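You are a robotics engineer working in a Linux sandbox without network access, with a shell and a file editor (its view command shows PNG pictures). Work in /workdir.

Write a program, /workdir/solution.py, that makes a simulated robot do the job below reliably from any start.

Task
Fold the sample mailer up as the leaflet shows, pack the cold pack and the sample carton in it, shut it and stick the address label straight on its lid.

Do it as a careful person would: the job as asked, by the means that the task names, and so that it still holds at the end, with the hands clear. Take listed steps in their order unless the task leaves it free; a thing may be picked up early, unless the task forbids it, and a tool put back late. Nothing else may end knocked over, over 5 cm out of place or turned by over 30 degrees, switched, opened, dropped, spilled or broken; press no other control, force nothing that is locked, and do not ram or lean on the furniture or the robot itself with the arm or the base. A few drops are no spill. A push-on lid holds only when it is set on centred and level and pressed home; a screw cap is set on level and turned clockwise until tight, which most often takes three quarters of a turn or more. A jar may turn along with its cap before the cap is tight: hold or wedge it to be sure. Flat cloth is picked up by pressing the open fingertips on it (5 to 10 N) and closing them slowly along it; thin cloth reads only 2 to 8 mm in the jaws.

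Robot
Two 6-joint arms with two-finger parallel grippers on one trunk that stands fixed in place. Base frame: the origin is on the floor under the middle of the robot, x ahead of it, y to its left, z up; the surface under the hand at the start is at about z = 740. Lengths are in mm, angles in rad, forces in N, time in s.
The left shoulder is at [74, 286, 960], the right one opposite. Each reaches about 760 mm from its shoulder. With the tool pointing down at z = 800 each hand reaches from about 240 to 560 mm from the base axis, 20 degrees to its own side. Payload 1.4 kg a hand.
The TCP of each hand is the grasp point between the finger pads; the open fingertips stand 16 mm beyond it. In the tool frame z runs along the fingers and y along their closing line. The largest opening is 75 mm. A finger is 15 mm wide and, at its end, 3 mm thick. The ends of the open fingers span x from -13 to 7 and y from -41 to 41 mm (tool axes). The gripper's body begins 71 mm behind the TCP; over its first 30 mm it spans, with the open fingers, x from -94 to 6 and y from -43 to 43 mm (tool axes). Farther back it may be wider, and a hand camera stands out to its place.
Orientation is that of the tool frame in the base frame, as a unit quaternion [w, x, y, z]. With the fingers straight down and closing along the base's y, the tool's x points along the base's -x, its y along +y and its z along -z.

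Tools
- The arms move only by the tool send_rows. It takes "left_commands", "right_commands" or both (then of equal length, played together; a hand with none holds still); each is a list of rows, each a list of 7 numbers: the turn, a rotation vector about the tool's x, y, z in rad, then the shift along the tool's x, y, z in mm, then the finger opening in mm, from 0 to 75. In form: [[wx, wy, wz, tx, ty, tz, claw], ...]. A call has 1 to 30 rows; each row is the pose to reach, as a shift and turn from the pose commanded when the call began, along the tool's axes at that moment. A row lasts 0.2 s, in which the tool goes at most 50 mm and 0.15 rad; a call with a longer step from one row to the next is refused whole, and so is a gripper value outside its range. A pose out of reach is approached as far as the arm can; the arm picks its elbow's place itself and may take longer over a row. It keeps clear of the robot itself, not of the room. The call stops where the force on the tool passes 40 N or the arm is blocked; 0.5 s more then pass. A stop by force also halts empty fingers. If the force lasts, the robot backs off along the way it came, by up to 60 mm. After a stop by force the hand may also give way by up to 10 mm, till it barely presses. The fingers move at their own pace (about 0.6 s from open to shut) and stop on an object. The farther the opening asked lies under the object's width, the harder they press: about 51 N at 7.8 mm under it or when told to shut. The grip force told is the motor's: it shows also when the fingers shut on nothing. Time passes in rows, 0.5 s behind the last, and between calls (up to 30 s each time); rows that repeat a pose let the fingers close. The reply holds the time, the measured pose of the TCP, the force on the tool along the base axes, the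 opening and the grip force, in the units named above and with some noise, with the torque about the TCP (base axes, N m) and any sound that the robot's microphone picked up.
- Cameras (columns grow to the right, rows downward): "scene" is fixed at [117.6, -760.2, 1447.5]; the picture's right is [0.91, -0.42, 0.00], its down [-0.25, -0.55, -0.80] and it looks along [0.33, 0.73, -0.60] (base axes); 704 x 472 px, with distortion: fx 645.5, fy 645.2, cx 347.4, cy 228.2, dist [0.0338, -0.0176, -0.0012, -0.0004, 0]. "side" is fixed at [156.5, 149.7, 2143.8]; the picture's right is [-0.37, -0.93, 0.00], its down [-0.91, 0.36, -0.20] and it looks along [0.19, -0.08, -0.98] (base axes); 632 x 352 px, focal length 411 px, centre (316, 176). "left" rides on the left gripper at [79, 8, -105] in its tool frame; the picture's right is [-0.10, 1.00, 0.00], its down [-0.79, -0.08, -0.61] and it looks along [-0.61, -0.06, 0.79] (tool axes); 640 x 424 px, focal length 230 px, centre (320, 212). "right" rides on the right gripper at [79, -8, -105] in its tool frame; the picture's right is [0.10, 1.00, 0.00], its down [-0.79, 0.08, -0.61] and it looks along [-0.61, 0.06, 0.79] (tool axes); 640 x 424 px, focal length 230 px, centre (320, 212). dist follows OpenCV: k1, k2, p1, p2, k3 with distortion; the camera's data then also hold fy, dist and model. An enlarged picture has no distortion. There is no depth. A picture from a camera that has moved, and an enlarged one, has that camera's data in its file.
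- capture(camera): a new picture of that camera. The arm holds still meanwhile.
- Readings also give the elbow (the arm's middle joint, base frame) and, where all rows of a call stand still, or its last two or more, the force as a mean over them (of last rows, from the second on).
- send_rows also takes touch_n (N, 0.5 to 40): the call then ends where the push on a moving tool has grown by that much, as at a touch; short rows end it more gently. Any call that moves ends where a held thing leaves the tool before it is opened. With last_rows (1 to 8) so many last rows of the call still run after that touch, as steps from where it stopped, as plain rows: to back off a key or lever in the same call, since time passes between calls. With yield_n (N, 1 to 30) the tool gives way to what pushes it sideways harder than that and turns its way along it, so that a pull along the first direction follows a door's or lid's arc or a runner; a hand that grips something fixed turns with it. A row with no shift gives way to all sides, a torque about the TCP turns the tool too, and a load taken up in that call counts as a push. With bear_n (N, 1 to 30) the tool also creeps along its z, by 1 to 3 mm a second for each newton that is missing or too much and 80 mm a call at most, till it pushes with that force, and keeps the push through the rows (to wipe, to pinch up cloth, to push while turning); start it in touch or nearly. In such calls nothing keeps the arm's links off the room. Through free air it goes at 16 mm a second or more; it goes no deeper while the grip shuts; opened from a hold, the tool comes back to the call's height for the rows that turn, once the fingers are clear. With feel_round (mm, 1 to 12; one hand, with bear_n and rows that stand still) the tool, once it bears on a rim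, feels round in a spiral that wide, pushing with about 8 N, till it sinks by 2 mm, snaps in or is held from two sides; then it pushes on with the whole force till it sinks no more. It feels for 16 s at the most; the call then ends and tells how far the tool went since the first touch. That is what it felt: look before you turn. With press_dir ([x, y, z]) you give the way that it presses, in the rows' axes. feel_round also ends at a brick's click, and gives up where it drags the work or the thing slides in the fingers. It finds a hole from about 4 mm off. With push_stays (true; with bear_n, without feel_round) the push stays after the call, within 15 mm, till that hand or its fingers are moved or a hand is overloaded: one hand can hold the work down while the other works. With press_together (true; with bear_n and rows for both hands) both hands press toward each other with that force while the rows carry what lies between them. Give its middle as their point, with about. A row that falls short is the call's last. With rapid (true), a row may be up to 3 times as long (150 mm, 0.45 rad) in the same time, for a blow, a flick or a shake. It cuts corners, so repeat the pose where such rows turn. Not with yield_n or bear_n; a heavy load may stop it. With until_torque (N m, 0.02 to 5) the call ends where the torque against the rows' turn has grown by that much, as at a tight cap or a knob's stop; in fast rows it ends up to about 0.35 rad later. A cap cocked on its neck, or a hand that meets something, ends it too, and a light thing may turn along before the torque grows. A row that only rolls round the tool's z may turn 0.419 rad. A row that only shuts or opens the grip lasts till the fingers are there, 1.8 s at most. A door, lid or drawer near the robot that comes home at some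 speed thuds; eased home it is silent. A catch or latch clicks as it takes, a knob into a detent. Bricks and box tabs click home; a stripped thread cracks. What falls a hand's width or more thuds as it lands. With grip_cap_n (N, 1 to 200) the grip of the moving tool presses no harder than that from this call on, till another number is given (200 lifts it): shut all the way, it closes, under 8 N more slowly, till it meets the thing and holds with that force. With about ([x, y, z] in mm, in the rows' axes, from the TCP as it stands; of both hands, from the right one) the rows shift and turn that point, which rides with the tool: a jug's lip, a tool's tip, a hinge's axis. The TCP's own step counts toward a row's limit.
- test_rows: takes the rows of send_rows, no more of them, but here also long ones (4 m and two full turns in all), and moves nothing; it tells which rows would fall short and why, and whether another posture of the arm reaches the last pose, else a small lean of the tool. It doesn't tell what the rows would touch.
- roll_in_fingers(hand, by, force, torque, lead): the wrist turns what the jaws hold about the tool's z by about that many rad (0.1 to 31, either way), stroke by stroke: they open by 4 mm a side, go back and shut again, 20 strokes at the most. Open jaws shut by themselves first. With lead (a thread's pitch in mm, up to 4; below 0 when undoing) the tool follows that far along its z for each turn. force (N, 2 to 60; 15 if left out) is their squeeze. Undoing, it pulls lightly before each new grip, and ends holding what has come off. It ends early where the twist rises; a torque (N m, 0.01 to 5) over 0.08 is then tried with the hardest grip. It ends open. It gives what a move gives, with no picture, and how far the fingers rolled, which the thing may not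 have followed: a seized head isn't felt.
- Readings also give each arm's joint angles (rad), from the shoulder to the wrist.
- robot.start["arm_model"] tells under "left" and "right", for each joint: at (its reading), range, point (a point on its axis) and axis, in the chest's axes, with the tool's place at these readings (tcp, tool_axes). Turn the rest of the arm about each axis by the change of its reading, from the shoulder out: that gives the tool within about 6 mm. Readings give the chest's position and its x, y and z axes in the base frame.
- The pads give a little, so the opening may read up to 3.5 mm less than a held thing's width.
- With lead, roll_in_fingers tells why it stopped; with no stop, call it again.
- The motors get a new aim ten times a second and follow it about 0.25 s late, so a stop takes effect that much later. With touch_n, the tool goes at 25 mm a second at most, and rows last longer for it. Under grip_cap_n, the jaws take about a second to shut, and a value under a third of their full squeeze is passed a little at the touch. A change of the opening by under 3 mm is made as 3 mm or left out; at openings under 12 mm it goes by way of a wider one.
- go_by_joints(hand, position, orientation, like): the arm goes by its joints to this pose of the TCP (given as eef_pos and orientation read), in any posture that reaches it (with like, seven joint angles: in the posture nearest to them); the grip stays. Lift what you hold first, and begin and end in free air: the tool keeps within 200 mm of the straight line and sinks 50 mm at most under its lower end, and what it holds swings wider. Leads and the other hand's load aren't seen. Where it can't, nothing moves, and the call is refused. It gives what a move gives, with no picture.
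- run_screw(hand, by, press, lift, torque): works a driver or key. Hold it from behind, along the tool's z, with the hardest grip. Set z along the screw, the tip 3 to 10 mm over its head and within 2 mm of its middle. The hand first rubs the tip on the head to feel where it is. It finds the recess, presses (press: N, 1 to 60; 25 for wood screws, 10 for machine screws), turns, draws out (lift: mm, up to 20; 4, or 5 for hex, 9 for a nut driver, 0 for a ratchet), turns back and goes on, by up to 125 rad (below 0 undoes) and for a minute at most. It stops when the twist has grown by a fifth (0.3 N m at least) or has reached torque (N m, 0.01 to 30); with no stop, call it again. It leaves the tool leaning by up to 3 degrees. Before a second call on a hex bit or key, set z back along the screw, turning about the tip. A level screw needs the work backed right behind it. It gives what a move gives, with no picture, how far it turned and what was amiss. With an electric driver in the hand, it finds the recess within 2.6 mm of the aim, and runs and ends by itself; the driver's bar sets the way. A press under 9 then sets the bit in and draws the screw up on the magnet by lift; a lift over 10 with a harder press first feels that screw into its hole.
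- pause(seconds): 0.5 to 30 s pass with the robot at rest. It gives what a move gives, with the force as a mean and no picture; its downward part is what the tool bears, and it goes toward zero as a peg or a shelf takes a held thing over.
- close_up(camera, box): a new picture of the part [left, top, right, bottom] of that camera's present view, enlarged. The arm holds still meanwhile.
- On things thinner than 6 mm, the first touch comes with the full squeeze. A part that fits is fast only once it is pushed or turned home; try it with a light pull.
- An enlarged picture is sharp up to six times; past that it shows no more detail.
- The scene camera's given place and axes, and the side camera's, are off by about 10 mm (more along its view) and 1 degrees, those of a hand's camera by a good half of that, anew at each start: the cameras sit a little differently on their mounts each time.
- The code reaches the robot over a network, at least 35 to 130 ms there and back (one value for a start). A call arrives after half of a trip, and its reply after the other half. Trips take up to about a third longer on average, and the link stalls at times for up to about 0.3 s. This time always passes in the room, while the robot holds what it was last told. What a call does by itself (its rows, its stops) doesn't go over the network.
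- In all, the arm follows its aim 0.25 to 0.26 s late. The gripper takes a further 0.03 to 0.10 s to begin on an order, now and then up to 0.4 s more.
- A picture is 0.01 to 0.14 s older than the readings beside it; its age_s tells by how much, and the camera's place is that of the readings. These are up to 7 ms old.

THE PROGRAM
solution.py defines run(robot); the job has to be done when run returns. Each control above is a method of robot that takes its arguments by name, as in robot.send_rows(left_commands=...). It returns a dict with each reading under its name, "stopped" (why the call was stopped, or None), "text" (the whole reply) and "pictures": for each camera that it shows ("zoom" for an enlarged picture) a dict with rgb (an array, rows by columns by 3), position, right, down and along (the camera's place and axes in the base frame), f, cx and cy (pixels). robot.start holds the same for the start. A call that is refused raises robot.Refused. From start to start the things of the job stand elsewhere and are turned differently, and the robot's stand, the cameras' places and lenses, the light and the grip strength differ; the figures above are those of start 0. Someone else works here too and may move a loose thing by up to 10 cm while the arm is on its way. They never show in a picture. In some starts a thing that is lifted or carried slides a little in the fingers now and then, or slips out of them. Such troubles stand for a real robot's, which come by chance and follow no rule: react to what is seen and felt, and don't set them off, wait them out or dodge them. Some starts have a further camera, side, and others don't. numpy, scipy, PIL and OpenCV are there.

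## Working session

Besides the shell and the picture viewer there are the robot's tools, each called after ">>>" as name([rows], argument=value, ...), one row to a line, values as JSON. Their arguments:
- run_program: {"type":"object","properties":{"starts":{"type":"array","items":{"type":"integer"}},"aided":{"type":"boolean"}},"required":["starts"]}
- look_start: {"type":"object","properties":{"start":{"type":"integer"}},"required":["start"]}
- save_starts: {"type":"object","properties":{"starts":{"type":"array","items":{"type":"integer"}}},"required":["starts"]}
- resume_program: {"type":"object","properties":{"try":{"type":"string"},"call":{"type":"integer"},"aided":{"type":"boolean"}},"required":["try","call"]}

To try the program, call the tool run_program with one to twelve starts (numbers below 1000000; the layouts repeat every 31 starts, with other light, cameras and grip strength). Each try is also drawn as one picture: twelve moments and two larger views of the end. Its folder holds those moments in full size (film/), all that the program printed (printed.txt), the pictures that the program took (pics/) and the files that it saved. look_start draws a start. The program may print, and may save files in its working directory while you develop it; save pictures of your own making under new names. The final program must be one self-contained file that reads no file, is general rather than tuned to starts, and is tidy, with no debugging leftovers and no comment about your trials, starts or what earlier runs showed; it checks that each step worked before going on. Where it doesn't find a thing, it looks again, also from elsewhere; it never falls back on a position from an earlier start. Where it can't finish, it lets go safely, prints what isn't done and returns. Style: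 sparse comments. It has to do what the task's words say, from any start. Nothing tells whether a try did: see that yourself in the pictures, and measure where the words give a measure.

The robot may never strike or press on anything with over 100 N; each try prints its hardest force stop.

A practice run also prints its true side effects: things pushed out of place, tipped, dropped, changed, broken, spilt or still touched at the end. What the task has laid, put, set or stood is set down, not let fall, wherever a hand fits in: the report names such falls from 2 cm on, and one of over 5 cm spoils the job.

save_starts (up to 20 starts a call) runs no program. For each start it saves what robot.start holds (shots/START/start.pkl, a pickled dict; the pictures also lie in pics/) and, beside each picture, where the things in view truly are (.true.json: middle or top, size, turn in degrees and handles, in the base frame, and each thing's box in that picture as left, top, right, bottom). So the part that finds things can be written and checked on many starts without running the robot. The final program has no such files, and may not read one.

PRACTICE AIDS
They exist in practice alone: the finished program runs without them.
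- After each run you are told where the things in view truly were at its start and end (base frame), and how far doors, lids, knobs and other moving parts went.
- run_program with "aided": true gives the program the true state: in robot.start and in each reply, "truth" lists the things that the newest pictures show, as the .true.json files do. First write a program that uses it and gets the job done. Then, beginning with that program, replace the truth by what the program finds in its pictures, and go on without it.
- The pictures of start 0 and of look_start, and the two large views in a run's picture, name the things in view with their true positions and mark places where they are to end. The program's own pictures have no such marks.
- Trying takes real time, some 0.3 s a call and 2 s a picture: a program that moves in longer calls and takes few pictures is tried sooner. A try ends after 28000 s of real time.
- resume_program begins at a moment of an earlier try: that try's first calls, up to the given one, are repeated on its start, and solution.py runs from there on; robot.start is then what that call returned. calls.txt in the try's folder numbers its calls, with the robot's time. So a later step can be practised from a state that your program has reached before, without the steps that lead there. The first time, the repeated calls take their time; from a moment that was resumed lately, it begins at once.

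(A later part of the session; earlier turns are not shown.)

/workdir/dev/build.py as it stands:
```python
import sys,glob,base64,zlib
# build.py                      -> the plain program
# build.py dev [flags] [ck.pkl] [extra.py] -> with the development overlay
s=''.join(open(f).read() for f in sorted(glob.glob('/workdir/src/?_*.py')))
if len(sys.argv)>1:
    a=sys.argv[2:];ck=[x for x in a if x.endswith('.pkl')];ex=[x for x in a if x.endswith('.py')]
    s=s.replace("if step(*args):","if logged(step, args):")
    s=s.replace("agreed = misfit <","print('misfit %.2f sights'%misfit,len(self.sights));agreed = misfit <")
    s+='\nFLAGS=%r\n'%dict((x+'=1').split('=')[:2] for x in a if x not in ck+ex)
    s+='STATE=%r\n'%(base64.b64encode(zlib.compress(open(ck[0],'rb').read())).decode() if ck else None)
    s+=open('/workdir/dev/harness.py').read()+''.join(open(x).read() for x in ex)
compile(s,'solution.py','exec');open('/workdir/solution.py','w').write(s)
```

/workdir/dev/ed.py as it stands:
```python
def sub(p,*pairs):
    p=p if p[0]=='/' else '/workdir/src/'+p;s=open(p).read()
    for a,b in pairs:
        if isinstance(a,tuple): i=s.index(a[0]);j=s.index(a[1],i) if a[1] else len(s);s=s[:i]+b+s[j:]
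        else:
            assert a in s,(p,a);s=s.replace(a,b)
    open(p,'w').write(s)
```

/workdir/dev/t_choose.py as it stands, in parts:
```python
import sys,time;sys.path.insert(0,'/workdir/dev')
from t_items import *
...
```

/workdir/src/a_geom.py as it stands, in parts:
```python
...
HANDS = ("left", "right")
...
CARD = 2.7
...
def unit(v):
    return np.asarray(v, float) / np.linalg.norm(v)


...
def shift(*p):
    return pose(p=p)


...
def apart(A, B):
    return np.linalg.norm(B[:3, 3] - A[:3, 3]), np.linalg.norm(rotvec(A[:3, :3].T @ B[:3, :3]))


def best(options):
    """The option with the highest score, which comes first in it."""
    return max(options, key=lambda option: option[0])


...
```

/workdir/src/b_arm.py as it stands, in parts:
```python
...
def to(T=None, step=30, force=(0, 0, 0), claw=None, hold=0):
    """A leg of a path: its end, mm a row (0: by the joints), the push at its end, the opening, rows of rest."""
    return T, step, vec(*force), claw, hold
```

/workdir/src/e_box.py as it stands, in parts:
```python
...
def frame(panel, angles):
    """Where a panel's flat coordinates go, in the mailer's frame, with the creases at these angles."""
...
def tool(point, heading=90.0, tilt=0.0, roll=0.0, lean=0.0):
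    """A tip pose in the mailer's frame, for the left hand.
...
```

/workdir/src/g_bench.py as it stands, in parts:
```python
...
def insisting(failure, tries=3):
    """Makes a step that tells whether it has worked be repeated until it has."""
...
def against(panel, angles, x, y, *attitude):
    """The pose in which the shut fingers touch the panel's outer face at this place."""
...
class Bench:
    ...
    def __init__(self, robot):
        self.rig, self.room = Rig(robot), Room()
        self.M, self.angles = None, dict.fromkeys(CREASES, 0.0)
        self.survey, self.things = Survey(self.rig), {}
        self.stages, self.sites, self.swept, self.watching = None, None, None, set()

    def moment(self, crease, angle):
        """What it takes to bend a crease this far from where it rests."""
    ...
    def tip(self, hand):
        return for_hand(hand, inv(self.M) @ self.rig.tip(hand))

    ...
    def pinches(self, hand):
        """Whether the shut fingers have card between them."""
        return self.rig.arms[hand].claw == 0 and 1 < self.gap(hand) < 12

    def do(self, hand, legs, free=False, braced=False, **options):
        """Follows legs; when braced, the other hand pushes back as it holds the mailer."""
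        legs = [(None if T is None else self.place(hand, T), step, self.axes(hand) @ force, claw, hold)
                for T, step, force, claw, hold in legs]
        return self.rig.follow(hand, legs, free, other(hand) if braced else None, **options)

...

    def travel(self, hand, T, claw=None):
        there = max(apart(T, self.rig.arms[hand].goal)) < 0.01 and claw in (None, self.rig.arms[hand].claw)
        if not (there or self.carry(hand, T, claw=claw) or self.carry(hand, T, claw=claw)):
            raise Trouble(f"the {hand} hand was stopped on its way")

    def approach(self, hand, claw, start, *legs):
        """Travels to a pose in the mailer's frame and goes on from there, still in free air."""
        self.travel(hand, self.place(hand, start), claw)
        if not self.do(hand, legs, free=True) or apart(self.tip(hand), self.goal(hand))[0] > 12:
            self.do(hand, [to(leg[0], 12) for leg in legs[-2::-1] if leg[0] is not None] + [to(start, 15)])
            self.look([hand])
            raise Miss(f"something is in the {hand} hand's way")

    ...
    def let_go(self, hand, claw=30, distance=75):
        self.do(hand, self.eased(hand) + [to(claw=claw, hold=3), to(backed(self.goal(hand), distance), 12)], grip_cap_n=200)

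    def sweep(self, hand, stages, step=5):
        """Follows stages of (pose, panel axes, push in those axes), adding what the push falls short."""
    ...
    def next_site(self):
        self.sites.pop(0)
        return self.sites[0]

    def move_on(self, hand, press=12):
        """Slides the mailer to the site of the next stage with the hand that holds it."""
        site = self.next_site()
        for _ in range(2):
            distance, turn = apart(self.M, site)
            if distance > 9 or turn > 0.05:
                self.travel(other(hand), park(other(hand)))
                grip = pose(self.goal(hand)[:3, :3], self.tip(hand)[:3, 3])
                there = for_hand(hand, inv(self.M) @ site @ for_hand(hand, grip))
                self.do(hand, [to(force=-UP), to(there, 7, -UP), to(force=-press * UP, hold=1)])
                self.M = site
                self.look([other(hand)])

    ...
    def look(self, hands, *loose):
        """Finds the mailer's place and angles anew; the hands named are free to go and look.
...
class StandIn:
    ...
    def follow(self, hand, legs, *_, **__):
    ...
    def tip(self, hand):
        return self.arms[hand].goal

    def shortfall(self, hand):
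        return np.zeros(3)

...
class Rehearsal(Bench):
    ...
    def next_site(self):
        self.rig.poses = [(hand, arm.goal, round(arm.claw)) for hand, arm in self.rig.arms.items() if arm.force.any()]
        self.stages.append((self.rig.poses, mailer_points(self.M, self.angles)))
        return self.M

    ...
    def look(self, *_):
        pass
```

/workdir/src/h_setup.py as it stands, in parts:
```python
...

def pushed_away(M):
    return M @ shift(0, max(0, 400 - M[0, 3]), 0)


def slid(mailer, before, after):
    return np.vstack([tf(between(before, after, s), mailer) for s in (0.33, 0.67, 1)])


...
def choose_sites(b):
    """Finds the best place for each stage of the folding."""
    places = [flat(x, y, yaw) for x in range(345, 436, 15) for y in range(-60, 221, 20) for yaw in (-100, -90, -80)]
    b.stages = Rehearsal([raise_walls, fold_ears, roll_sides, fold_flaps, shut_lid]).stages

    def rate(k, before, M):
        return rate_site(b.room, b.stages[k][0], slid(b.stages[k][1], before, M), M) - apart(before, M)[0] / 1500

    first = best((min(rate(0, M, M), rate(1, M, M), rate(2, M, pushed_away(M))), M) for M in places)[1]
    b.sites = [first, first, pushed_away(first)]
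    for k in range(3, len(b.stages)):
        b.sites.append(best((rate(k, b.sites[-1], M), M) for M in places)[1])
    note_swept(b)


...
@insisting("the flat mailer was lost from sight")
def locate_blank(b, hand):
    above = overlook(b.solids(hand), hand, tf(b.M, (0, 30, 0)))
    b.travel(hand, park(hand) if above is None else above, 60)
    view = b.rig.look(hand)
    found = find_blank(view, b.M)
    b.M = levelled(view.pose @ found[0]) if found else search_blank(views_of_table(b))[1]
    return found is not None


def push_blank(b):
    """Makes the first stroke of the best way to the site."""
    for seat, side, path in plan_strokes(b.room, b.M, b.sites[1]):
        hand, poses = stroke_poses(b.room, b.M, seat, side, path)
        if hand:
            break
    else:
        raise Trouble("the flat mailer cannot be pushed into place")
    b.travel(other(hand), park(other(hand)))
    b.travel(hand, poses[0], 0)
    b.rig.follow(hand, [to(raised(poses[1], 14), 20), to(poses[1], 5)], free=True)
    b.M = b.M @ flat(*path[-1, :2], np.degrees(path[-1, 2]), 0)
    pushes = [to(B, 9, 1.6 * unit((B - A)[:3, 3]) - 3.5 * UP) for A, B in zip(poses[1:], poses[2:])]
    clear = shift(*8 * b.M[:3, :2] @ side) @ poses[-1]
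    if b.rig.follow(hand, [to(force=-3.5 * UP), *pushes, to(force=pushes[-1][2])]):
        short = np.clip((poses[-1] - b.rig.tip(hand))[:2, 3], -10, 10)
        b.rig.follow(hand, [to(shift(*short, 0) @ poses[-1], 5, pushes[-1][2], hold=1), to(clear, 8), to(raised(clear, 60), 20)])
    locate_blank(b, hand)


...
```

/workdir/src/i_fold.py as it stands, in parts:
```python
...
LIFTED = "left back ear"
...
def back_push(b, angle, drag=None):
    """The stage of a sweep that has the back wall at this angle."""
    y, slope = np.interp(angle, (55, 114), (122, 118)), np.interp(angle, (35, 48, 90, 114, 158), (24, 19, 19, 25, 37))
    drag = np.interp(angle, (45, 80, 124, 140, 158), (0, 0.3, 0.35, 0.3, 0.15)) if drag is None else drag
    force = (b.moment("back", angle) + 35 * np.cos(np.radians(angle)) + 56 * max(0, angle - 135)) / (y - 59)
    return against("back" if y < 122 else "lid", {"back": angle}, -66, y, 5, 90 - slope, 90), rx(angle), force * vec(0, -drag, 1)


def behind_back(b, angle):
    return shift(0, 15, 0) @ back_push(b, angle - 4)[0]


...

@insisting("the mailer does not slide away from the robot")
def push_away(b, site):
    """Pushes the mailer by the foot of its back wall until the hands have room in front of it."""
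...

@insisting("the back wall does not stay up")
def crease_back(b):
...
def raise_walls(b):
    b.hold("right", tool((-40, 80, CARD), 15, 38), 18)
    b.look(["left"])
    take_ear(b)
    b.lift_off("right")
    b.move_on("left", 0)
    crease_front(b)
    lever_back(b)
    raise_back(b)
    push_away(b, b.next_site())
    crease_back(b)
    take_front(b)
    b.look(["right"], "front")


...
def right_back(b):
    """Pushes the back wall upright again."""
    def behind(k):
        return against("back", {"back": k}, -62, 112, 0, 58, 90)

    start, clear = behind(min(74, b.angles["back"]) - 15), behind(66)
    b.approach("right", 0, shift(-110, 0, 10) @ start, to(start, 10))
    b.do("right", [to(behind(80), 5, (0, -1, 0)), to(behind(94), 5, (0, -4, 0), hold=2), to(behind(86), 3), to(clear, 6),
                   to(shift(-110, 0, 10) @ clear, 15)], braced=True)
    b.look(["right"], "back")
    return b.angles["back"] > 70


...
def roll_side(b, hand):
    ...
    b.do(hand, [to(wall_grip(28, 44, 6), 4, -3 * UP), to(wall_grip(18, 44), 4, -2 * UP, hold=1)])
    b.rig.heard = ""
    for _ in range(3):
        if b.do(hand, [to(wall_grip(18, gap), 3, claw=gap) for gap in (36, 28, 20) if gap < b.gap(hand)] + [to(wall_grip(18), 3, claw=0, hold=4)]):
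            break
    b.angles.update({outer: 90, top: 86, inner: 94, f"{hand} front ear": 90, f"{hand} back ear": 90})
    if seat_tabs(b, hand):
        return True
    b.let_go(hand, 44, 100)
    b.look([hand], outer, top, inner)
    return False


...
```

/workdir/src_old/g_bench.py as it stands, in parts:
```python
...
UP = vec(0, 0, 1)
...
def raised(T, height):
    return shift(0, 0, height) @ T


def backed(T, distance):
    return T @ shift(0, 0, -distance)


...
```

```bash
cd /workdir; cat > tmp/e.py <<'EOF'
import sys;sys.path.insert(0,'/workdir/dev')
from ed import sub
sub('h_setup.py',
(('def pushed_away(M):','def slid('),''),
('''    first = best((min(rate(0, M, M), rate(1, M, M), rate(2, M, pushed_away(M))), M) for M in places)[1]
    b.sites = [first, first, pushed_away(first)]
    for k in range(3, len(b.stages)):
        b.sites.append(best((rate(k, b.sites[-1], M), M) for M in places)[1])
''','''    b.sites = 2 * [best((min(rate(0, M, M), rate(1, M, M)) + 0.2 * np.clip(rate(2, M, M), 0, 1), M) for M in places)[1]]
    for k in range(2, len(b.stages)):
        b.sites.append(best((rate(k, b.sites[-1], M) + 0.1 * (M is b.sites[-1]), M) for M in places)[1])
'''),
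('''def push_blank(b):
''','''def drag(b, hand, poses):
    """Draws the fingertip along the table, pulling as hard as that takes."""
    for A, B in zip(poses, poses[1:]):
        way = unit((B - A)[:3, 3])
        for _ in range(4):
            b.rig.follow(hand, [to(B, 9, b.pull * way - 2.5 * UP)])
            b.pull = np.clip(b.pull + 0.8 * b.rig.shortfall(hand) @ way, 0.5, 8)
            if (B - b.rig.tip(hand))[:3, 3] @ way < (2 if B is poses[-1] else 8):
                break


def push_blank(b):
'''),
(("    pushes = [to(B, 9, 1.6","    locate_blank(b, hand)\n\n\ndef on_site"),'''    b.rig.follow(hand, [to(force=-3.5 * UP)])
    drag(b, hand, poses[1:])
    clear = shift(*8 * b.M[:3, :2] @ side) @ poses[-1]
    b.rig.follow(hand, [to(clear, 8), to(raised(clear, 60), 20)])
'''))
sub('g_bench.py',
('''self.swept, self.watching = None, None, None, set()
''','''self.swept, self.watching = None, None, None, set()
        self.pull = 2.0
'''),
('''    def move_on(self, hand, press=12):''','''    def off_next_site(self):
        distance, turn = apart(self.M, self.sites[1])
        return distance > 18 or turn > 0.1

    def move_on(self, hand, press=12):'''),
('''    def travel(self, hand, T, claw=None):
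        self.rig.follow''','''    def off_next_site(self):
        return False

    def travel(self, hand, T, claw=None):
        self.rig.follow'''))
sub('i_fold.py',
(('@insisting("the mailer does not slide away','@insisting("the back wall does not stay up")'),'''@insisting("the mailer could not be taken by its ear")
def draw_away(b):
    """Slides the mailer by its back ear to where the hands have room in front of it."""
    if not b.off_next_site():
        b.next_site()
        return True
    grip = frame(LIFTED, {LIFTED: 24, "back": b.angles["back"]}) @ tool((-108, 90, CARD / 2), -25, 90, 90)
    b.approach("left", 34, backed(grip, 60), to(grip, 8, hold=1))
    b.do("left", [to(claw=0, hold=4)])
    held = b.pinches("left")
    if held:
        b.move_on("left", 0)
    b.let_go("left", 34, 60)
    b.look(HANDS, LIFTED)
    return held


'''),
('push_away(b, b.next_site())','draw_away(b)'),
(('''    def behind(k):
        return against("back", {"back": k}, -62''','''    b.look(["right"], "back")
    return b.angles["back"] > 70'''),'''    start, clear = behind_back(b, min(74, b.angles["back"])), behind_back(b, 70)
    b.approach("right", 0, shift(-120, 0, 0) @ start, to(start, 12))
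    b.sweep("right", [[back_push(b, k) for k in ks] for ks in ((80, 88), (96,), (96,))])
    b.do("right", [to(back_push(b, 86)[0], 3), to(clear, 6), to(shift(-120, 0, 0) @ clear, 15)], braced=True)
'''),
('''    b.let_go(hand, 44, 100)
    b.look([hand], outer, top, inner)
''','''    b.let_go(hand, 44, 100)
    b.angles.update({outer: 40, top: 40, inner: 40})
    b.look([hand], outer, top, inner)
'''))
EOF
python tmp/e.py; python dev/t_choose.py 0 3 8 12 20 27 15 28 29 11 13 18
```

```text
 0 10s |405 -60  -90 m0.36 b99 f39 l16|405 -60  -90 m0.30 b61 f39 l16|405 -60  -90 m0.30 b34 f58 l99|405  80  -90 m0.59 b46 f34 l70|390  60  -90 m0.36 b28 f99 l99|390  60  -90 m0.66 b63 f80 l99|345  60  -90 m0.29 b27 f92 l99 co[280 188]>[280 340] sa[521 118]>[560 340]
 3 9s |405 -60  -90 m0.36 b99 f30 l87|405 -60  -90 m0.30 b61 f30 l87|405 -60  -90 m0.30 b34 f25 l99|405  40  -90 m0.58 b46 f37 l99|405  40  -90 m0.38 b38 f99 l99|390  60  -90 m0.66 b63 f28 l99|375  40  -80 m0.29 b37 f45 l99 sa[487 210]>[620 320]
 8 10s |375 -40  -90 m0.52 b99 f39 l 7|375 -40  -90 m0.18 b32 f39 l 7|405 -20  -90 m0.30 b34 f27 l85|405  80  -90 m0.59 b46 f36 l46|390  60  -90 m0.36 b28 f99 l99|375 100  -90 m0.59 b50 f36 l99|345  80  -90 m0.30 b27 f51 l99 sa[373 404]>[400 440] co[335 244]>[520 360]
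12 10s |405 -20  -90 m0.43 b99 f17 l52|405 -20  -90 m0.26 b61 f17 l52|405 -20  -90 m0.30 b34 f32 l99|405 180  -90 m0.28 b46 f29 l99|390  60  -90 m0.36 b28 f87 l99|390  60  -90 m0.66 b63 f44 l99|375  60  -90 m0.23 b50 f27 l99 co[664 233]>[580 380]
20 10s |375   0  -90 m0.52 b99 f 3 l-0|375   0  -90 m0.13 b32 f 3 l-0|435  40  -80 m0.27 b37 f28 l44|435  60  -90 m0.49 b70 f28 l46|420  40  -90 m0.31 b50 f45 l56|435 180  -90 m0.36 b99 f37 l99|375 140  -80 m0.30 b37 f86 l99 sa[505 362]>[500 420]
27 10s |405 -20  -90 m0.43 b99 f18 l17|405 -20  -90 m0.26 b61 f18 l17|405 -20  -90 m0.30 b34 f60 l99|405 140  -90 m0.45 b46 f39 l93|390  60  -90 m0.36 b28 f99 l99|390  60  -90 m0.66 b63 f99 l99|345  60  -90 m0.29 b27 f96 l99 sa[277 340]>[340 460]
15 10s |345 -60  -90 m0.52 b84 f 3 l25|345 -60  -90 m0.11 b 3 f13 l25|360 -60 -100 m0.26 b 5 f11 l17|390 140  -90 m0.45 b33 f33 l84|390  60  -90 m0.36 b28 f58 l54|345 160  -90 m0.49 b27 f31 l99|375 140  -80 m0.30 b37 f41 l73
28 10s |360 -40  -90 m0.52 b95 f 6 l10|360 -40  -90 m0.13 b18 f 6 l10|420  20  -80 m0.28 b23 f33 l30|420  80  -90 m0.59 b58 f32 l69|420  80  -80 m0.57 b37 f99 l38|405 140  -90 m0.72 b77 f35 l99|375 140  -80 m0.30 b37 f94 l89 co[546 306]>[540 440]
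29 10s |375 -60  -90 m0.52 b99 f46 l11|375 -60  -90 m0.21 b32 f46 l11|405 -20  -90 m0.30 b34 f88 l33|405  60  -90 m0.58 b46 f31 l99|405  60  -90 m0.30 b38 f99 l58|405  60  -90 m0.72 b77 f99 l99|345  80  -90 m0.30 b27 f99 l99 co[515 212]>[560 360]
11 10s |435  80  -80 m0.38 b99 f13 l19|435  80  -80 m0.13 b86 f13 l19|390   0  -90 m0.24 b20 f31 l99|360 180  -80 m0.42 b21 f32 l99|390  60  -90 m0.36 b28 f60 l99|390  60  -90 m0.66 b63 f60 l99|345  60  -90 m0.29 b27 f54 l99 sa[310 416]>[320 491]
13 10s |435  20  -80 m0.52 b99 f25 l97|435  20  -80 m0.20 b86 f26 l97|435  20  -80 m0.30 b37 f26 l99|420 200  -90 m0.21 b58 f24 l99|435 120  -80 m0.34 b52 f55 l99|435 120  -90 m0.73 b99 f53 l99|420 140  -90 m0.12 b91 f43 l99 sa[422 481]>[420 500] co[609 322]>[620 460]
18 10s |405  80  -80 m0.49 b99 f10 l56|405  80  -80 m0.07 b56 f10 l56|390   0  -90 m0.24 b20 f 9 l99|345 220  -80 m0.25 b15 f25 l99|390  60  -90 m0.36 b28 f53 l99|390  60  -90 m0.66 b63 f46 l99|345  60  -90 m0.29 b27 f34 l99 co[595 405]>[600 500] sa[470 385]>[460 500]
```

```bash
cd /workdir; cat dev/t_things.py dev/t_items.py | head -60; timeout 500 python dev/t_things.py 2>&1 | tail -40
```

```text
import sys;sys.path.insert(0,'/workdir/dev')
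from t_items import *
import pickle,time
for s in range(31):
    st=pickle.load(open(f'/workdir/shots/{s}/start.pkl','rb'));t=truth(s);rig=Rig(type('R',(),{'start':st}));t0=time.time()
    V=[View(p,k,rig) for k,p in st['pictures'].items()];o=f'{s:2d}'
    for n in THINGS:
        o+=' |'
        for v in V:
            for T in [T for T in [sighting(v,n)] if T is not None]:
                d=np.linalg.norm(T[:2,3]-t[n]['centre'][:2]);o+=f" {v.name[:2]}{d:.0f}/{wrap(yaw_of(T)-t[n]['yaw'],180):.0f}"
    print(o)
import sys;sys.path.insert(0,'/workdir/dev')
from opt import *
import json
def truth(s):
    out={}
    for f in glob.glob(f'/workdir/shots/{s}/pics/*.true.json'):
        t=json.load(open(f))
        for x in (t if isinstance(t,list) else t['things']): out[x['name']]=x
    return out
if __name__=='__main__':
  room=Room()
  for s in range(31):
    t=truth(s);L=f'{s:2d} M'+str(t['sample mailer']['centre'][:2])+' %4.0f'%t['sample mailer']['yaw']
    for n in('cold pack','sample carton'):
        if n not in t: L+=' | ?';continue
        c=vec(*t[n]['centre']);y=t[n]['yaw'];d=c[:2]-shoulder('left')[:2];off=wrap(y-np.degrees(np.arctan2(d[1],d[0])),180)
        best=max((min(room.ease('left',[tool((*c[:2],742+z),y+f,tl) for z in(0,90)],75),1)-abs(tl-20)/1000,tl) for f in(0,180) for tl in(20,30,40))
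        L+=f" | {c[:2]} {t[n]['size']} r{np.linalg.norm(d):.0f} off{off:4.0f} {best[0]:5.2f} t{best[1]}"
    if 'address label' in t: L+=f" | {t['address label']['centre']} {t['address label']['yaw']}"
    print(L.replace('.0','').replace('. ',' ').replace('.]',']'))
 0 | sc35/-0 ri26/0 le6/-3 | sc30/0 ri22/-0 le15/-3 si11/-0 | sc17/0 le28/-3 si17/-1
 1 | sc25/-0 ri51/0 si6/3 | sc29/-0 ri32/-5 si4/-0 | sc18/-0 si359/-61
 2 | sc46/-0 si27/-0 | ri36/4 le25/-3 | sc19/1 ri21/2 si23/-1
 3 | sc4/1 ri96/-5 le10/-1 si14/1 | sc5/1 ri65/-1 si13/1 | sc23/1 si21/1
 4 | si2/-0 | sc74/-1 ri22/4 si4/-1 | sc30/-1 si14/-1
 5 | sc32/-0 ri71/4 le5/6 si6/1 | sc31/1 ri68/1 si4/1 | sc19/-1 si6/-0
 6 | sc20/-0 ri30/-4 | sc17/0 ri31/-3 le8/-2 | sc40/1 si16/1
 7 | sc20/0 si8/-1 | sc20/-0 ri35/-2 si14/-1 | ri25/1 le77/9 si4/0
 8 | sc4/0 ri16/-2 le4/2 | sc3/1 ri25/-1 le10/3 si11/1 | ri20/-2 si5/-1
 9 | sc32/1 le24/5 si12/0 | sc25/1 le21/5 si13/0 | si14/0
10 | sc41/-1 ri72/-2 si12/-1 | ri46/-2 le19/3 si14/1 | sc18/-1 ri39/3 si5/1
11 | sc7/1 le28/-2 si16/1 | sc9/-1 le16/-2 si15/0 | sc6/-0 le61/-2 si17/-1
12 | sc13/-1 le5/-2 si7/-0 | sc15/0 ri13/-1 le9/-0 si6/0 | sc14/-1 le12/-1 si10/-0
13 | sc26/-1 ri26/1 le28/-2 si15/1 | sc29/-1 le8/-4 | sc43/-1 le69/-5 si12/0
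14 | sc8/0 ri46/2 si13/10 | sc9/1 le9/-3 si11/-1 | ri15/3 si8/-1
15 | sc7/0 ri23/1 si7/0 | sc9/-2 le22/-1 si8/-1 | ri28/1 si267/-7
16 | sc10/-0 ri37/-5 si17/-0 | sc11/-1 ri36/-1 le15/2 | sc17/0 ri27/-2 si18/0
17 | le14/4 si15/1 | sc27/-1 le18/1 si15/-1 | sc49/-2 si8/-0
18 | sc28/-1 | sc22/-1 ri11/1 le6/1 | si4/-0
19 | sc6/-0 ri21/2 le23/-1 | sc4/0 ri23/0 le15/-1 | sc12/0 ri16/0 le18/2 si13/-0
20 | sc15/-1 le33/-0 | sc20/-1 | sc31/-1 ri16/-5 si8/0
21 | sc10/-0 ri83/2 le55/-0 si1/-0 | sc10/-0 le57/3 si4/0 | sc25/-2 si4/0
22 | sc36/0 ri47/-1 si6/-1 | sc30/0 si6/-0 | ri23/2 si10/-2
23 | sc48/-3 si9/-1 | sc46/-3 le9/-5 | ri5/-1 si11/-1
24 | sc16/-1 le36/-5 si10/-0 | sc16/2 le22/-6 | sc3/3 si9/-0
25 | sc48/-0 ri13/0 le4/2 si15/-1 | ri4/0 si18/1 | sc17/-0 ri32/-1 si10/0
26 | sc17/-0 ri22/-2 le36/1 si2/1 | sc15/1 le24/2 si3/-0 | sc9/1 ri19/-2 si3/0
27 | le7/-3 si14/-1 | sc20/-0 le5/-2 | le53/-4 si13/-1
28 | sc66/3 ri45/3 | ri19/-89 le18/1 | sc31/1 ri23/0 si18/0
29 | sc25/-1 le7/0 | ri24/-3 le7/-0 si3/3 | sc7/-0 le39/-1 si3/0
30 | sc38/-0 ri4/1 le18/3 | sc41/0 le28/2 si10/-0 | ri1/0 si17/-1
```

```bash
cd /workdir; python - <<'EOF'
import sys;sys.path.insert(0,'/workdir/dev')
from ed import sub
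sub('g_bench.py',('''    def off_next_site(self):
        return False''','''    def off_next_site(self):
        return True'''))
EOF
python dev/t_choose.py 0 8 15; python dev/build.py dev keep quiet
```

```text
 0 10s |405 -60  -90 m0.36 b99 f39 l16|405 -60  -90 m0.30 b61 f39 l16|405 -60  -90 m0.30 b34 f58 l99|405  80  -90 m0.59 b46 f34 l70|390  60  -90 m0.36 b28 f99 l99|390  60  -90 m0.66 b63 f80 l99|345  60  -90 m0.29 b27 f92 l99 co[280 188]>[280 340] sa[521 118]>[560 340]
 8 10s |375 -40  -90 m0.52 b99 f39 l 7|375 -40  -90 m0.18 b32 f39 l 7|405 -20  -90 m0.30 b34 f27 l85|405  80  -90 m0.59 b46 f36 l46|390  60  -90 m0.36 b28 f99 l99|375 100  -90 m0.59 b50 f36 l99|345  80  -90 m0.30 b27 f51 l99 sa[373 404]>[400 440] co[335 244]>[520 360]
15 10s |345 -60  -90 m0.52 b84 f 3 l25|345 -60  -90 m0.11 b 3 f13 l25|360 -60 -100 m0.26 b 5 f11 l17|390 140  -90 m0.45 b33 f33 l84|390  60  -90 m0.36 b28 f58 l54|345 160  -90 m0.49 b27 f31 l99|375 140  -80 m0.30 b37 f41 l73
```

>>> run_program(starts=[0,3,8,12,20,27,1,5,11,23], aided=true)

```text
start 0: the program ran to its end; ended at 862 s after 416 calls; force stops 0; side effects: parcel is still touched; parcel right front ear is still touched; parcel right back ear is still touched; parcel right side is still touched; picture: runs/086_start0/film.png
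truly, at the start (base frame, mm): sample mailer middle [392.0, -102.0, 741.0], turned -89.0 degrees; cold pack middle [280.0, 188.0, 749.0], turned -86.0 degrees; sample mailer inside top [396.0, -102.0, 743.0], turned -89.0 degrees; sample carton middle [521.0, 118.0, 749.0], turned -172.0 degrees; address label middle [537.0, -322.0, 816.0], turned -70.0 degrees; sample mailer left front ear middle [300.0, 7.0, 741.0], turned to -0.0 degrees (shut 90.0, open 0.0); sample mailer left wall top middle [389.0, 53.0, 741.0], turned to 0.0 degrees (shut 90.0, open 0.0); sample mailer left inner wall middle [388.0, 87.0, 741.0], turned to 0.0 degrees (shut 90.0, open 0.0); sample mailer left outer wall middle [389.0, 18.0, 741.0], turned to -0.0 degrees (shut 90.0, open 0.0); sample mailer front wall middle [302.0, -104.0, 741.0], turned to 0.0 degrees (shut 90.0, open 0.0); sample mailer right front ear middle [306.0, -215.0, 741.0], turned to -0.0 degrees (shut 90.0, open 0.0); sample mailer right outer wall middle [395.0, -222.0, 741.0], turned to -0.0 degrees (shut 90.0, open 0.0); sample mailer left back ear middle [479.0, 11.0, 741.0], turned to 0.0 degrees (shut 90.0, open 0.0); sample mailer right wall top middle [396.0, -257.0, 741.0], turned to 0.0 degrees (shut 90.0, open 0.0); sample mailer right inner wall middle [397.0, -291.0, 741.0], turned to 0.0 degrees (shut 90.0, open 0.0); sample mailer back wall middle [483.0, -100.0, 741.0], turned to -0.0 degrees (shut 90.0, open 0.0)
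truly, at the end (base frame, mm): sample mailer middle [391.0, 58.0, 741.0], turned -92.0 degrees; cold pack middle [280.0, 309.0, 749.0], turned -77.0 degrees; sample mailer inside top [395.0, 57.0, 743.0], turned -92.0 degrees; sample carton middle [566.0, 342.0, 749.0], turned -161.0 degrees; address label middle [537.0, -323.0, 816.0], turned -69.0 degrees; sample mailer right back ear middle [421.0, -28.0, 772.0], turned to 90.5 degrees (shut 90.0, open 0.0); sample mailer right front ear middle [351.0, -26.0, 775.0], turned to 90.2 degrees (shut 90.0, open 0.0); sample mailer right outer wall middle [386.0, -62.0, 742.0], turned to 0.5 degrees (shut 90.0, open 0.0); sample mailer right wall top middle [385.0, -97.0, 742.0], turned to 0.7 degrees (shut 90.0, open 0.0); sample mailer front wall middle [328.0, 60.0, 772.0], turned to 83.2 degrees (shut 90.0, open 0.0); sample mailer back wall middle [450.0, 55.0, 773.0], turned to 89.5 degrees (shut 90.0, open 0.0); sample mailer right inner wall middle [384.0, -131.0, 743.0], turned to 0.5 degrees (shut 90.0, open 0.0); sample mailer right lid wing middle [449.0, -45.0, 863.0], turned to -0.8 degrees (shut 90.0, open 0.0); sample mailer left lid wing middle [456.0, 156.0, 863.0], turned to -1.3 degrees (shut 90.0, open 0.0); sample mailer tuck flap middle [455.0, 55.0, 947.0], turned to -0.0 degrees (shut 90.0, open 0.0); sample mailer lid middle [452.0, 55.0, 862.0], turned to -1.5 degrees (shut 90.0, open 0.0)
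truly, parts that move: sample mailer left front ear turns from 90 (shut) to 0 (open) degrees: -0 at the start, -0 to 172 on the way, 89.8 at the end; sample mailer left wall top turns from 90 (shut) to 0 (open) degrees: 0 at the start, 0 to 89.8 on the way, 77.4 at the end; sample mailer left inner wall turns from 90 (shut) to 0 (open) degrees: 0 at the start, 0 to 111.6 on the way, 101.8 at the end; sample mailer left outer wall turns from 90 (shut) to 0 (open) degrees: -0 at the start, -8.8 to 90.4 on the way, 89.7 at the end; sample mailer front wall turns from 90 (shut) to 0 (open) degrees: 0 at the start, 0 to 92.3 on the way, 83.2 at the end; sample mailer right front ear turns from 90 (shut) to 0 (open) degrees: -0 at the start, -0 to 172 on the way, 90.2 at the end; sample mailer right outer wall turns from 90 (shut) to 0 (open) degrees: -0 at the start, -0 to 7.1 on the way, 0.5 at the end; sample mailer left back ear turns from 90 (shut) to 0 (open) degrees: 0 at the start, -29.9 to 172 on the way, 89.5 at the end
[340] failed roll_side_left gaps 59.7 3.1 FW83 BW89 TK-2 LFE90 LBE86 LO89 LT109 LI76 LW-2 RFE89 RBE89 RO-2 RT2 RI2
[378] failed roll_side_left gaps 59.7 2.9 FW84 BW89 TK-2 LFE91 LBE90 LO89 LT-21 LI30 LW-2 RFE90 RBE89
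[416] failed roll_side_left gaps 59.7 3.1 FW84 BW89 TK-2 LFE90 LBE85 LO89 LT106 LI79 RFE89 RBE89
ENDED in 5 rolling the side walls in: Trouble('a side wall does not lock') calls 416 pics 129 1374s

start 3: the program ran to its end; ended at 977 s after 537 calls; force stops 1, the hardest at 40 N; side effects: parcel is still touched; parcel right front ear is still touched; parcel right back ear is still touched; picture: runs/086_start3/film.png
truly, at the start (base frame, mm): sample mailer middle [540.0, -55.0, 741.0], turned 63.0 degrees; cold pack middle [505.0, 376.0, 749.0], turned 177.0 degrees; sample mailer inside top [537.0, -53.0, 743.0], turned 63.0 degrees; sample carton middle [487.0, 210.0, 749.0], turned 154.0 degrees; address label middle [432.0, -361.0, 816.0], turned -118.0 degrees; sample mailer tuck flap middle [304.0, 63.0, 741.0], turned to -0.0 degrees (shut 90.0, open 0.0); sample mailer right lid wing middle [424.0, 115.0, 741.0], turned to 0.0 degrees (shut 90.0, open 0.0); sample mailer lid middle [380.0, 25.0, 741.0], turned to -0.0 degrees (shut 90.0, open 0.0); sample mailer left lid wing middle [334.0, -64.0, 741.0], turned to 0.0 degrees (shut 90.0, open 0.0); sample mailer left back ear middle [411.0, -115.0, 741.0], turned to 0.0 degrees (shut 90.0, open 0.0); sample mailer right back ear middle [510.0, 84.0, 741.0], turned to 0.0 degrees (shut 90.0, open 0.0); sample mailer back wall middle [459.0, -15.0, 741.0], turned to -0.0 degrees (shut 90.0, open 0.0); sample mailer left wall top middle [471.0, -194.0, 741.0], turned to 0.0 degrees (shut 90.0, open 0.0); sample mailer left inner wall middle [456.0, -224.0, 741.0], turned to 0.0 degrees (shut 90.0, open 0.0); sample mailer left outer wall middle [487.0, -162.0, 741.0],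 turned to -0.0 degrees (shut 90.0, open 0.0); sample mailer right outer wall middle [594.0, 52.0, 741.0], turned to -0.0 degrees (shut 90.0, open 0.0)
truly, at the end (base frame, mm): sample mailer middle [396.0, 31.0, 741.0], turned -91.0 degrees; cold pack middle [505.0, 376.0, 749.0], turned 177.0 degrees; sample mailer inside top [400.0, 31.0, 743.0], turned -91.0 degrees; sample carton middle [631.0, 305.0, 749.0], turned 166.0 degrees; address label middle [432.0, -361.0, 816.0], turned -118.0 degrees; sample mailer right front ear middle [361.0, -53.0, 773.0], turned to 91.2 degrees (shut 90.0, open 0.0); sample mailer right outer wall middle [394.0, -89.0, 742.0], turned to 0.0 degrees (shut 90.0, open 0.0); sample mailer right back ear middle [430.0, -54.0, 773.0], turned to 91.4 degrees (shut 90.0, open 0.0); sample mailer right wall top middle [394.0, -124.0, 742.0], turned to -0.3 degrees (shut 90.0, open 0.0); sample mailer front wall middle [335.0, 32.0, 773.0], turned to 87.5 degrees (shut 90.0, open 0.0); sample mailer right inner wall middle [393.0, -158.0, 742.0], turned to 0.2 degrees (shut 90.0, open 0.0); sample mailer back wall middle [457.0, 30.0, 773.0], turned to 86.1 degrees (shut 90.0, open 0.0); sample mailer right lid wing middle [462.0, -70.0, 862.0], turned to -1.0 degrees (shut 90.0, open 0.0); sample mailer tuck flap middle [468.0, 30.0, 947.0], turned to 0.0 degrees (shut 90.0, open 0.0); sample mailer left lid wing middle [464.0, 131.0, 862.0], turned to 0.7 degrees (shut 90.0, open 0.0); sample mailer lid middle [463.0, 30.0, 862.0], turned to 0.3 degrees (shut 90.0, open 0.0)
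truly, parts that move: sample mailer tuck flap turns from 90 (shut) to 0 (open) degrees: -0 at the start, -0 to -0 on the way, 0 at the end; sample mailer right lid wing turns from 90 (shut) to 0 (open) degrees: 0 at the start, -10.2 to 1.9 on the way, -1 at the end; sample mailer lid turns from 90 (shut) to 0 (open) degrees: -0 at the start, -1.6 to 0.5 on the way, 0.3 at the end; sample mailer left lid wing turns from 90 (shut) to 0 (open) degrees: 0 at the start, -0.4 to 0.8 on the way, 0.7 at the end; sample mailer left back ear turns from 90 (shut) to 0 (open) degrees: 0 at the start, -28.3 to 37.2 on the way, -4.2 at the end; sample mailer right back ear turns from 90 (shut) to 0 (open) degrees: 0 at the start, -27.8 to 172 on the way, 91.4 at the end; sample mailer back wall turns from 90 (shut) to 0 (open) degrees: -0 at the start, -2.4 to 149.4 on the way, 86.1 at the end; sample mailer left wall top turns from 90 (shut) to 0 (open) degrees: 0 at the start, 0 to 5.6 on the way, 0.9 at the end
[390] failed right_back gaps 2.1 59.7 FW89 BW66 LBE-3 LT4 LI2 RFE86 RBE89 RO2 RT-2 RI-3
[494] stop in pinch_ears<join_ears stopped in row 7 (right hand): the force on the tool passed its limit at 40 N (the readings are from after the
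[521] miss fold_ear_left_back something is in the left hand's way
[529] miss fold_ear_left_back something is in the left hand's way
[537] miss fold_ear_left_back something is in the left hand's way
ENDED in 4 folding the ears in: Trouble('an ear does not stay in') calls 537 pics 162 1346s

start 8: the program ran to its end; ended at 902 s after 458 calls; force stops 0; side effects: none; picture: runs/086_start8/film.png
truly, at the start (base frame, mm): sample mailer middle [451.0, 19.0, 741.0], turned -155.0 degrees; cold pack middle [335.0, 244.0, 749.0], turned -38.0 degrees; sample mailer inside top [452.0, 16.0, 743.0], turned -155.0 degrees; sample carton middle [373.0, 404.0, 749.0], turned -22.0 degrees; address label middle [413.0, -388.0, 816.0], turned -55.0 degrees; sample mailer right inner wall middle [280.0, -62.0, 741.0], turned to 0.0 degrees (shut 90.0, open 0.0); sample mailer right wall top middle [311.0, -47.0, 741.0], turned to 0.0 degrees (shut 90.0, open 0.0); sample mailer right outer wall middle [342.0, -32.0, 741.0], turned to -0.0 degrees (shut 90.0, open 0.0); sample mailer right front ear middle [312.0, 52.0, 741.0], turned to -0.0 degrees (shut 90.0, open 0.0); sample mailer right back ear middle [388.0, -109.0, 741.0], turned to 0.0 degrees (shut 90.0, open 0.0); sample mailer right lid wing middle [437.0, -187.0, 741.0], turned to 0.0 degrees (shut 90.0, open 0.0); sample mailer front wall middle [412.0, 101.0, 741.0], turned to 0.0 degrees (shut 90.0, open 0.0); sample mailer back wall middle [489.0, -63.0, 741.0], turned to -0.0 degrees (shut 90.0, open 0.0); sample mailer lid middle [527.0, -143.0, 741.0], turned to -0.0 degrees (shut 90.0, open 0.0); sample mailer left front ear middle [513.0, 147.0, 741.0], turned to -0.0 degrees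 (shut 90.0, open 0.0); sample mailer left outer wall middle [559.0, 71.0, 741.0], turned to -0.0 degrees (shut 90.0, open 0.0)
truly, at the end (base frame, mm): sample mailer middle [409.0, 69.0, 742.0], turned -90.0 degrees; cold pack middle [540.0, 359.0, 749.0], turned -19.0 degrees; sample mailer inside top [413.0, 69.0, 743.0], turned -90.0 degrees; sample carton middle [399.0, 432.0, 749.0], turned -19.0 degrees; address label middle [413.0, -388.0, 816.0], turned -55.0 degrees; sample mailer right lid wing middle [484.0, -32.0, 862.0], turned to -0.6 degrees (shut 90.0, open 0.0); sample mailer left lid wing middle [484.0, 169.0, 862.0], turned to 1.1 degrees (shut 90.0, open 0.0); sample mailer tuck flap middle [495.0, 69.0, 945.0], turned to -0.2 degrees (shut 90.0, open 0.0); sample mailer lid middle [484.0, 69.0, 861.0], turned to -0.3 degrees (shut 90.0, open 0.0); sample mailer right front ear middle [353.0, -17.0, 781.0], turned to 87.1 degrees (shut 90.0, open 0.0); sample mailer right back ear middle [446.0, -17.0, 775.0], turned to 89.0 degrees (shut 90.0, open 0.0); sample mailer left back ear middle [475.0, 180.0, 771.0], turned to -5.1 degrees (shut 90.0, open 0.0); sample mailer left front ear middle [332.0, 180.0, 766.0], turned to 0.4 degrees (shut 90.0, open 0.0); sample mailer right outer wall middle [409.0, -51.0, 741.0], turned to -0.0 degrees (shut 90.0, open 0.0); sample mailer left outer wall middle [409.0, 189.0, 742.0], turned to 0.4 degrees (shut 90.0, open 0.0); sample mailer right wall top middle [409.0, -86.0, 741.0], turned to -0.0 degrees (shut 90.0, open 0.0)
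truly, parts that move: sample mailer right inner wall turns from 90 (shut) to 0 (open) degrees: 0 at the start, 0 to 0.3 on the way, 0.2 at the end; sample mailer right wall top turns from 90 (shut) to 0 (open) degrees: 0 at the start, -0.3 to 0 on the way, -0 at the end; sample mailer right outer wall turns from 90 (shut) to 0 (open) degrees: -0 at the start, -0 to 2 on the way, -0 at the end; sample mailer right front ear turns from 90 (shut) to 0 (open) degrees: -0 at the start, -0 to 169.2 on the way, 87.1 at the end; sample mailer right back ear turns from 90 (shut) to 0 (open) degrees: 0 at the start, -28 to 172 on the way, 89 at the end; sample mailer right lid wing turns from 90 (shut) to 0 (open) degrees: 0 at the start, -0.6 to 1.5 on the way, -0.6 at the end; sample mailer front wall turns from 90 (shut) to 0 (open) degrees: 0 at the start, 0 to 92.3 on the way, 53 at the end; sample mailer back wall turns from 90 (shut) to 0 (open) degrees: -0 at the start, -3.6 to 149.4 on the way, 82.7 at the end
[176] failed take_ear gaps 60.4 0.0 TK3 LFE-3 LBE2 LO-2 LW4 RFE-2 RBE2
ENDED in 4 folding the ears in: Trouble('the right ears could not be gripped together') calls 458 pics 153 1336s

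start 12: the program ran to its end; ended at 651 s after 332 calls; force stops 1, the hardest at 42 N; side effects: parcel is still touched; parcel right front ear is still touched; parcel right back ear is still touched; parcel right side is still touched; picture: runs/086_start12/film.png
truly, at the start (base frame, mm): sample mailer middle [411.0, 109.0, 741.0], turned -119.0 degrees; cold pack middle [664.0, 233.0, 749.0], turned -61.0 degrees; sample mailer inside top [415.0, 107.0, 743.0], turned -119.0 degrees; sample carton middle [510.0, 472.0, 749.0], turned 47.0 degrees; address label middle [513.0, -202.0, 816.0], turned -122.0 degrees; sample mailer right inner wall middle [318.0, -56.0, 741.0], turned to 0.0 degrees (shut 90.0, open 0.0); sample mailer right wall top middle [335.0, -26.0, 741.0], turned to 0.0 degrees (shut 90.0, open 0.0); sample mailer right front ear middle [279.0, 56.0, 741.0], turned to -0.0 degrees (shut 90.0, open 0.0); sample mailer right outer wall middle [352.0, 5.0, 741.0], turned to -0.0 degrees (shut 90.0, open 0.0); sample mailer right back ear middle [434.0, -32.0, 741.0], turned to 0.0 degrees (shut 90.0, open 0.0); sample mailer left front ear middle [388.0, 250.0, 741.0], turned to -0.0 degrees (shut 90.0, open 0.0); sample mailer front wall middle [333.0, 153.0, 741.0], turned to 0.0 degrees (shut 90.0, open 0.0); sample mailer left outer wall middle [470.0, 214.0, 741.0], turned to -0.0 degrees (shut 90.0, open 0.0); sample mailer left wall top middle [487.0, 244.0, 741.0], turned to 0.0 degrees (shut 90.0, open 0.0); sample mailer back wall middle [490.0, 64.0, 741.0], turned to -0.0 degrees (shut 90.0, open 0.0); sample mailer left inner wall middle [504.0, 274.0, 741.0], turned to 0.0 degrees (shut 90.0, open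 0.0)
truly, at the end (base frame, mm): sample mailer middle [391.0, 68.0, 746.0], turned -90.0 degrees; cold pack middle [584.0, 378.0, 749.0], turned -47.0 degrees; sample mailer inside top [395.0, 68.0, 747.0], turned -90.0 degrees; sample carton middle [510.0, 472.0, 749.0], turned 47.0 degrees; address label middle [513.0, -202.0, 816.0], turned -122.0 degrees; sample mailer right outer wall middle [391.0, -52.0, 742.0], turned to 2.7 degrees (shut 90.0, open 0.0); sample mailer right front ear middle [354.0, -20.0, 775.0], turned to 86.3 degrees (shut 90.0, open 0.0); sample mailer right back ear middle [426.0, -20.0, 774.0], turned to 86.9 degrees (shut 90.0, open 0.0); sample mailer right wall top middle [390.0, -87.0, 742.0], turned to -0.2 degrees (shut 90.0, open 0.0); sample mailer right inner wall middle [390.0, -121.0, 742.0], turned to 0.3 degrees (shut 90.0, open 0.0); sample mailer front wall middle [328.0, 66.0, 777.0], turned to 83.2 degrees (shut 90.0, open 0.0); sample mailer back wall middle [452.0, 66.0, 777.0], turned to 85.5 degrees (shut 90.0, open 0.0); sample mailer right lid wing middle [463.0, -38.0, 861.0], turned to -8.7 degrees (shut 90.0, open 0.0); sample mailer tuck flap middle [467.0, 58.0, 950.0], turned to -0.0 degrees (shut 90.0, open 0.0); sample mailer left lid wing middle [459.0, 162.0, 871.0], turned to 1.3 degrees (shut 90.0, open 0.0); sample mailer lid middle [459.0, 62.0, 866.0], turned to -0.4 degrees (shut 90.0, open 0.0)
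truly, parts that move: sample mailer right inner wall turns from 90 (shut) to 0 (open) degrees: 0 at the start, 0 to 0.4 on the way, 0.3 at the end; sample mailer right wall top turns from 90 (shut) to 0 (open) degrees: 0 at the start, -0.4 to 0 on the way, -0.2 at the end; sample mailer right front ear turns from 90 (shut) to 0 (open) degrees: -0 at the start, -0 to 171.7 on the way, 86.3 at the end; sample mailer right outer wall turns from 90 (shut) to 0 (open) degrees: -0 at the start, -0 to 2.7 on the way, 2.7 at the end; sample mailer right back ear turns from 90 (shut) to 0 (open) degrees: 0 at the start, -29.9 to 172 on the way, 86.9 at the end; sample mailer left front ear turns from 90 (shut) to 0 (open) degrees: -0 at the start, -0 to -0 on the way, 0 at the end; sample mailer front wall turns from 90 (shut) to 0 (open) degrees: 0 at the start, 0 to 91.6 on the way, 83.2 at the end; sample mailer left outer wall turns from 90 (shut) to 0 (open) degrees: -0 at the start, -6.1 to 1 on the way, 0 at the end
[260] stop in right_back<join_ears stopped in row 16 (right hand): the force on the tool passed its limit at 42 N (the readings are from after th
[316] miss fold_ear_left_back something is in the left hand's way
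[324] miss fold_ear_left_back something is in the left hand's way
[332] miss fold_ear_left_back something is in the left hand's way
ENDED in 4 folding the ears in: Trouble('an ear does not stay in') calls 332 pics 114 993s

start 20: the program ran to its end; ended at 1003 s after 497 calls; force stops 0; side effects: parcel is still touched; parcel right front ear is still touched; parcel right back ear is still touched; picture: runs/086_start20/film.png
truly, at the start (base frame, mm): sample mailer middle [343.0, 57.0, 741.0], turned -73.0 degrees; cold pack middle [351.0, 457.0, 749.0], turned -21.0 degrees; sample mailer inside top [347.0, 58.0, 743.0], turned -73.0 degrees; sample carton middle [505.0, 362.0, 749.0], turned -180.0 degrees; address label middle [302.0, -342.0, 816.0], turned -54.0 degrees; label feeder middle [352.0, -306.0, 777.0], turned -54.0 degrees; sample mailer left wall top middle [297.0, 205.0, 741.0], turned to 0.0 degrees (shut 90.0, open 0.0); sample mailer left inner wall middle [287.0, 237.0, 741.0], turned to 0.0 degrees (shut 90.0, open 0.0); sample mailer left outer wall middle [308.0, 171.0, 741.0], turned to -0.0 degrees (shut 90.0, open 0.0); sample mailer left back ear middle [395.0, 189.0, 741.0], turned to 0.0 degrees (shut 90.0, open 0.0); sample mailer left front ear middle [225.0, 136.0, 741.0], turned to -0.0 degrees (shut 90.0, open 0.0); sample mailer left lid wing middle [485.0, 206.0, 741.0], turned to 0.0 degrees (shut 90.0, open 0.0); sample mailer back wall middle [430.0, 84.0, 741.0], turned to -0.0 degrees (shut 90.0, open 0.0); sample mailer front wall middle [257.0, 30.0, 741.0], turned to 0.0 degrees (shut 90.0, open 0.0); sample mailer lid middle [515.0, 110.0, 741.0], turned to -0.0 degrees (shut 90.0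, open 0.0); sample mailer right back ear middle [461.0, -23.0, 741.0], turned to 0.0 degrees (shut 90.0, open 0.0)
truly, at the end (base frame, mm): sample mailer middle [408.0, 39.0, 741.0], turned -88.0 degrees; cold pack middle [351.0, 457.0, 749.0], turned -21.0 degrees; sample mailer inside top [412.0, 39.0, 743.0], turned -88.0 degrees; sample carton middle [501.0, 411.0, 749.0], turned -175.0 degrees; address label middle [302.0, -342.0, 816.0], turned -54.0 degrees; sample mailer right front ear middle [379.0, -46.0, 771.0], turned to 90.9 degrees (shut 90.0, open 0.0); sample mailer right back ear middle [443.0, -44.0, 772.0], turned to 90.9 degrees (shut 90.0, open 0.0); sample mailer right outer wall middle [412.0, -81.0, 742.0], turned to 0.7 degrees (shut 90.0, open 0.0); sample mailer right wall top middle [413.0, -115.0, 742.0], turned to 0.7 degrees (shut 90.0, open 0.0); sample mailer front wall middle [350.0, 37.0, 773.0], turned to 92.2 degrees (shut 90.0, open 0.0); sample mailer back wall middle [467.0, 41.0, 773.0], turned to 89.5 degrees (shut 90.0, open 0.0); sample mailer right inner wall middle [414.0, -150.0, 743.0], turned to 0.5 degrees (shut 90.0, open 0.0); sample mailer right lid wing middle [472.0, -59.0, 863.0], turned to 1.3 degrees (shut 90.0, open 0.0); sample mailer left lid wing middle [466.0, 142.0, 863.0], turned to -1.4 degrees (shut 90.0, open 0.0); sample mailer tuck flap middle [472.0, 41.0, 947.0], turned to -0.0 degrees (shut 90.0, open 0.0); sample mailer lid middle [469.0, 41.0, 862.0], turned to -1.5 degrees (shut 90.0, open 0.0)
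truly, parts that move: sample mailer left wall top turns from 90 (shut) to 0 (open) degrees: 0 at the start, 0 to 35 on the way, 33.7 at the end; sample mailer left inner wall turns from 90 (shut) to 0 (open) degrees: 0 at the start, -1.1 to 6.9 on the way, -0.5 at the end; sample mailer left outer wall turns from 90 (shut) to 0 (open) degrees: -0 at the start, -7 to 10.2 on the way, -0 at the end; sample mailer left back ear turns from 90 (shut) to 0 (open) degrees: 0 at the start, -33.7 to 172 on the way, 70.9 at the end; sample mailer left front ear turns from 90 (shut) to 0 (open) degrees: -0 at the start, -0 to 172 on the way, 88.9 at the end; sample mailer left lid wing turns from 90 (shut) to 0 (open) degrees: 0 at the start, -1.5 to 1.3 on the way, -1.4 at the end; sample mailer back wall turns from 90 (shut) to 0 (open) degrees: -0 at the start, -0.1 to 150.5 on the way, 89.5 at the end; sample mailer front wall turns from 90 (shut) to 0 (open) degrees: 0 at the start, 0 to 92.3 on the way, 92.2 at the end
[421] failed roll_side_left gaps 59.8 2.7 FW92 BW90 LID-2 TK-2 LFE88 LBE89 LO3 LT-5 LI31 LW-2 RFE76 RBE94 RT3 RW2
[459] failed roll_side_left gaps 59.8 2.6 FW92 BW89 TK-2 LFE88 LBE91 LO3 LT-4 LI32 LW-2 RFE75 RBE93 RT3 RW3
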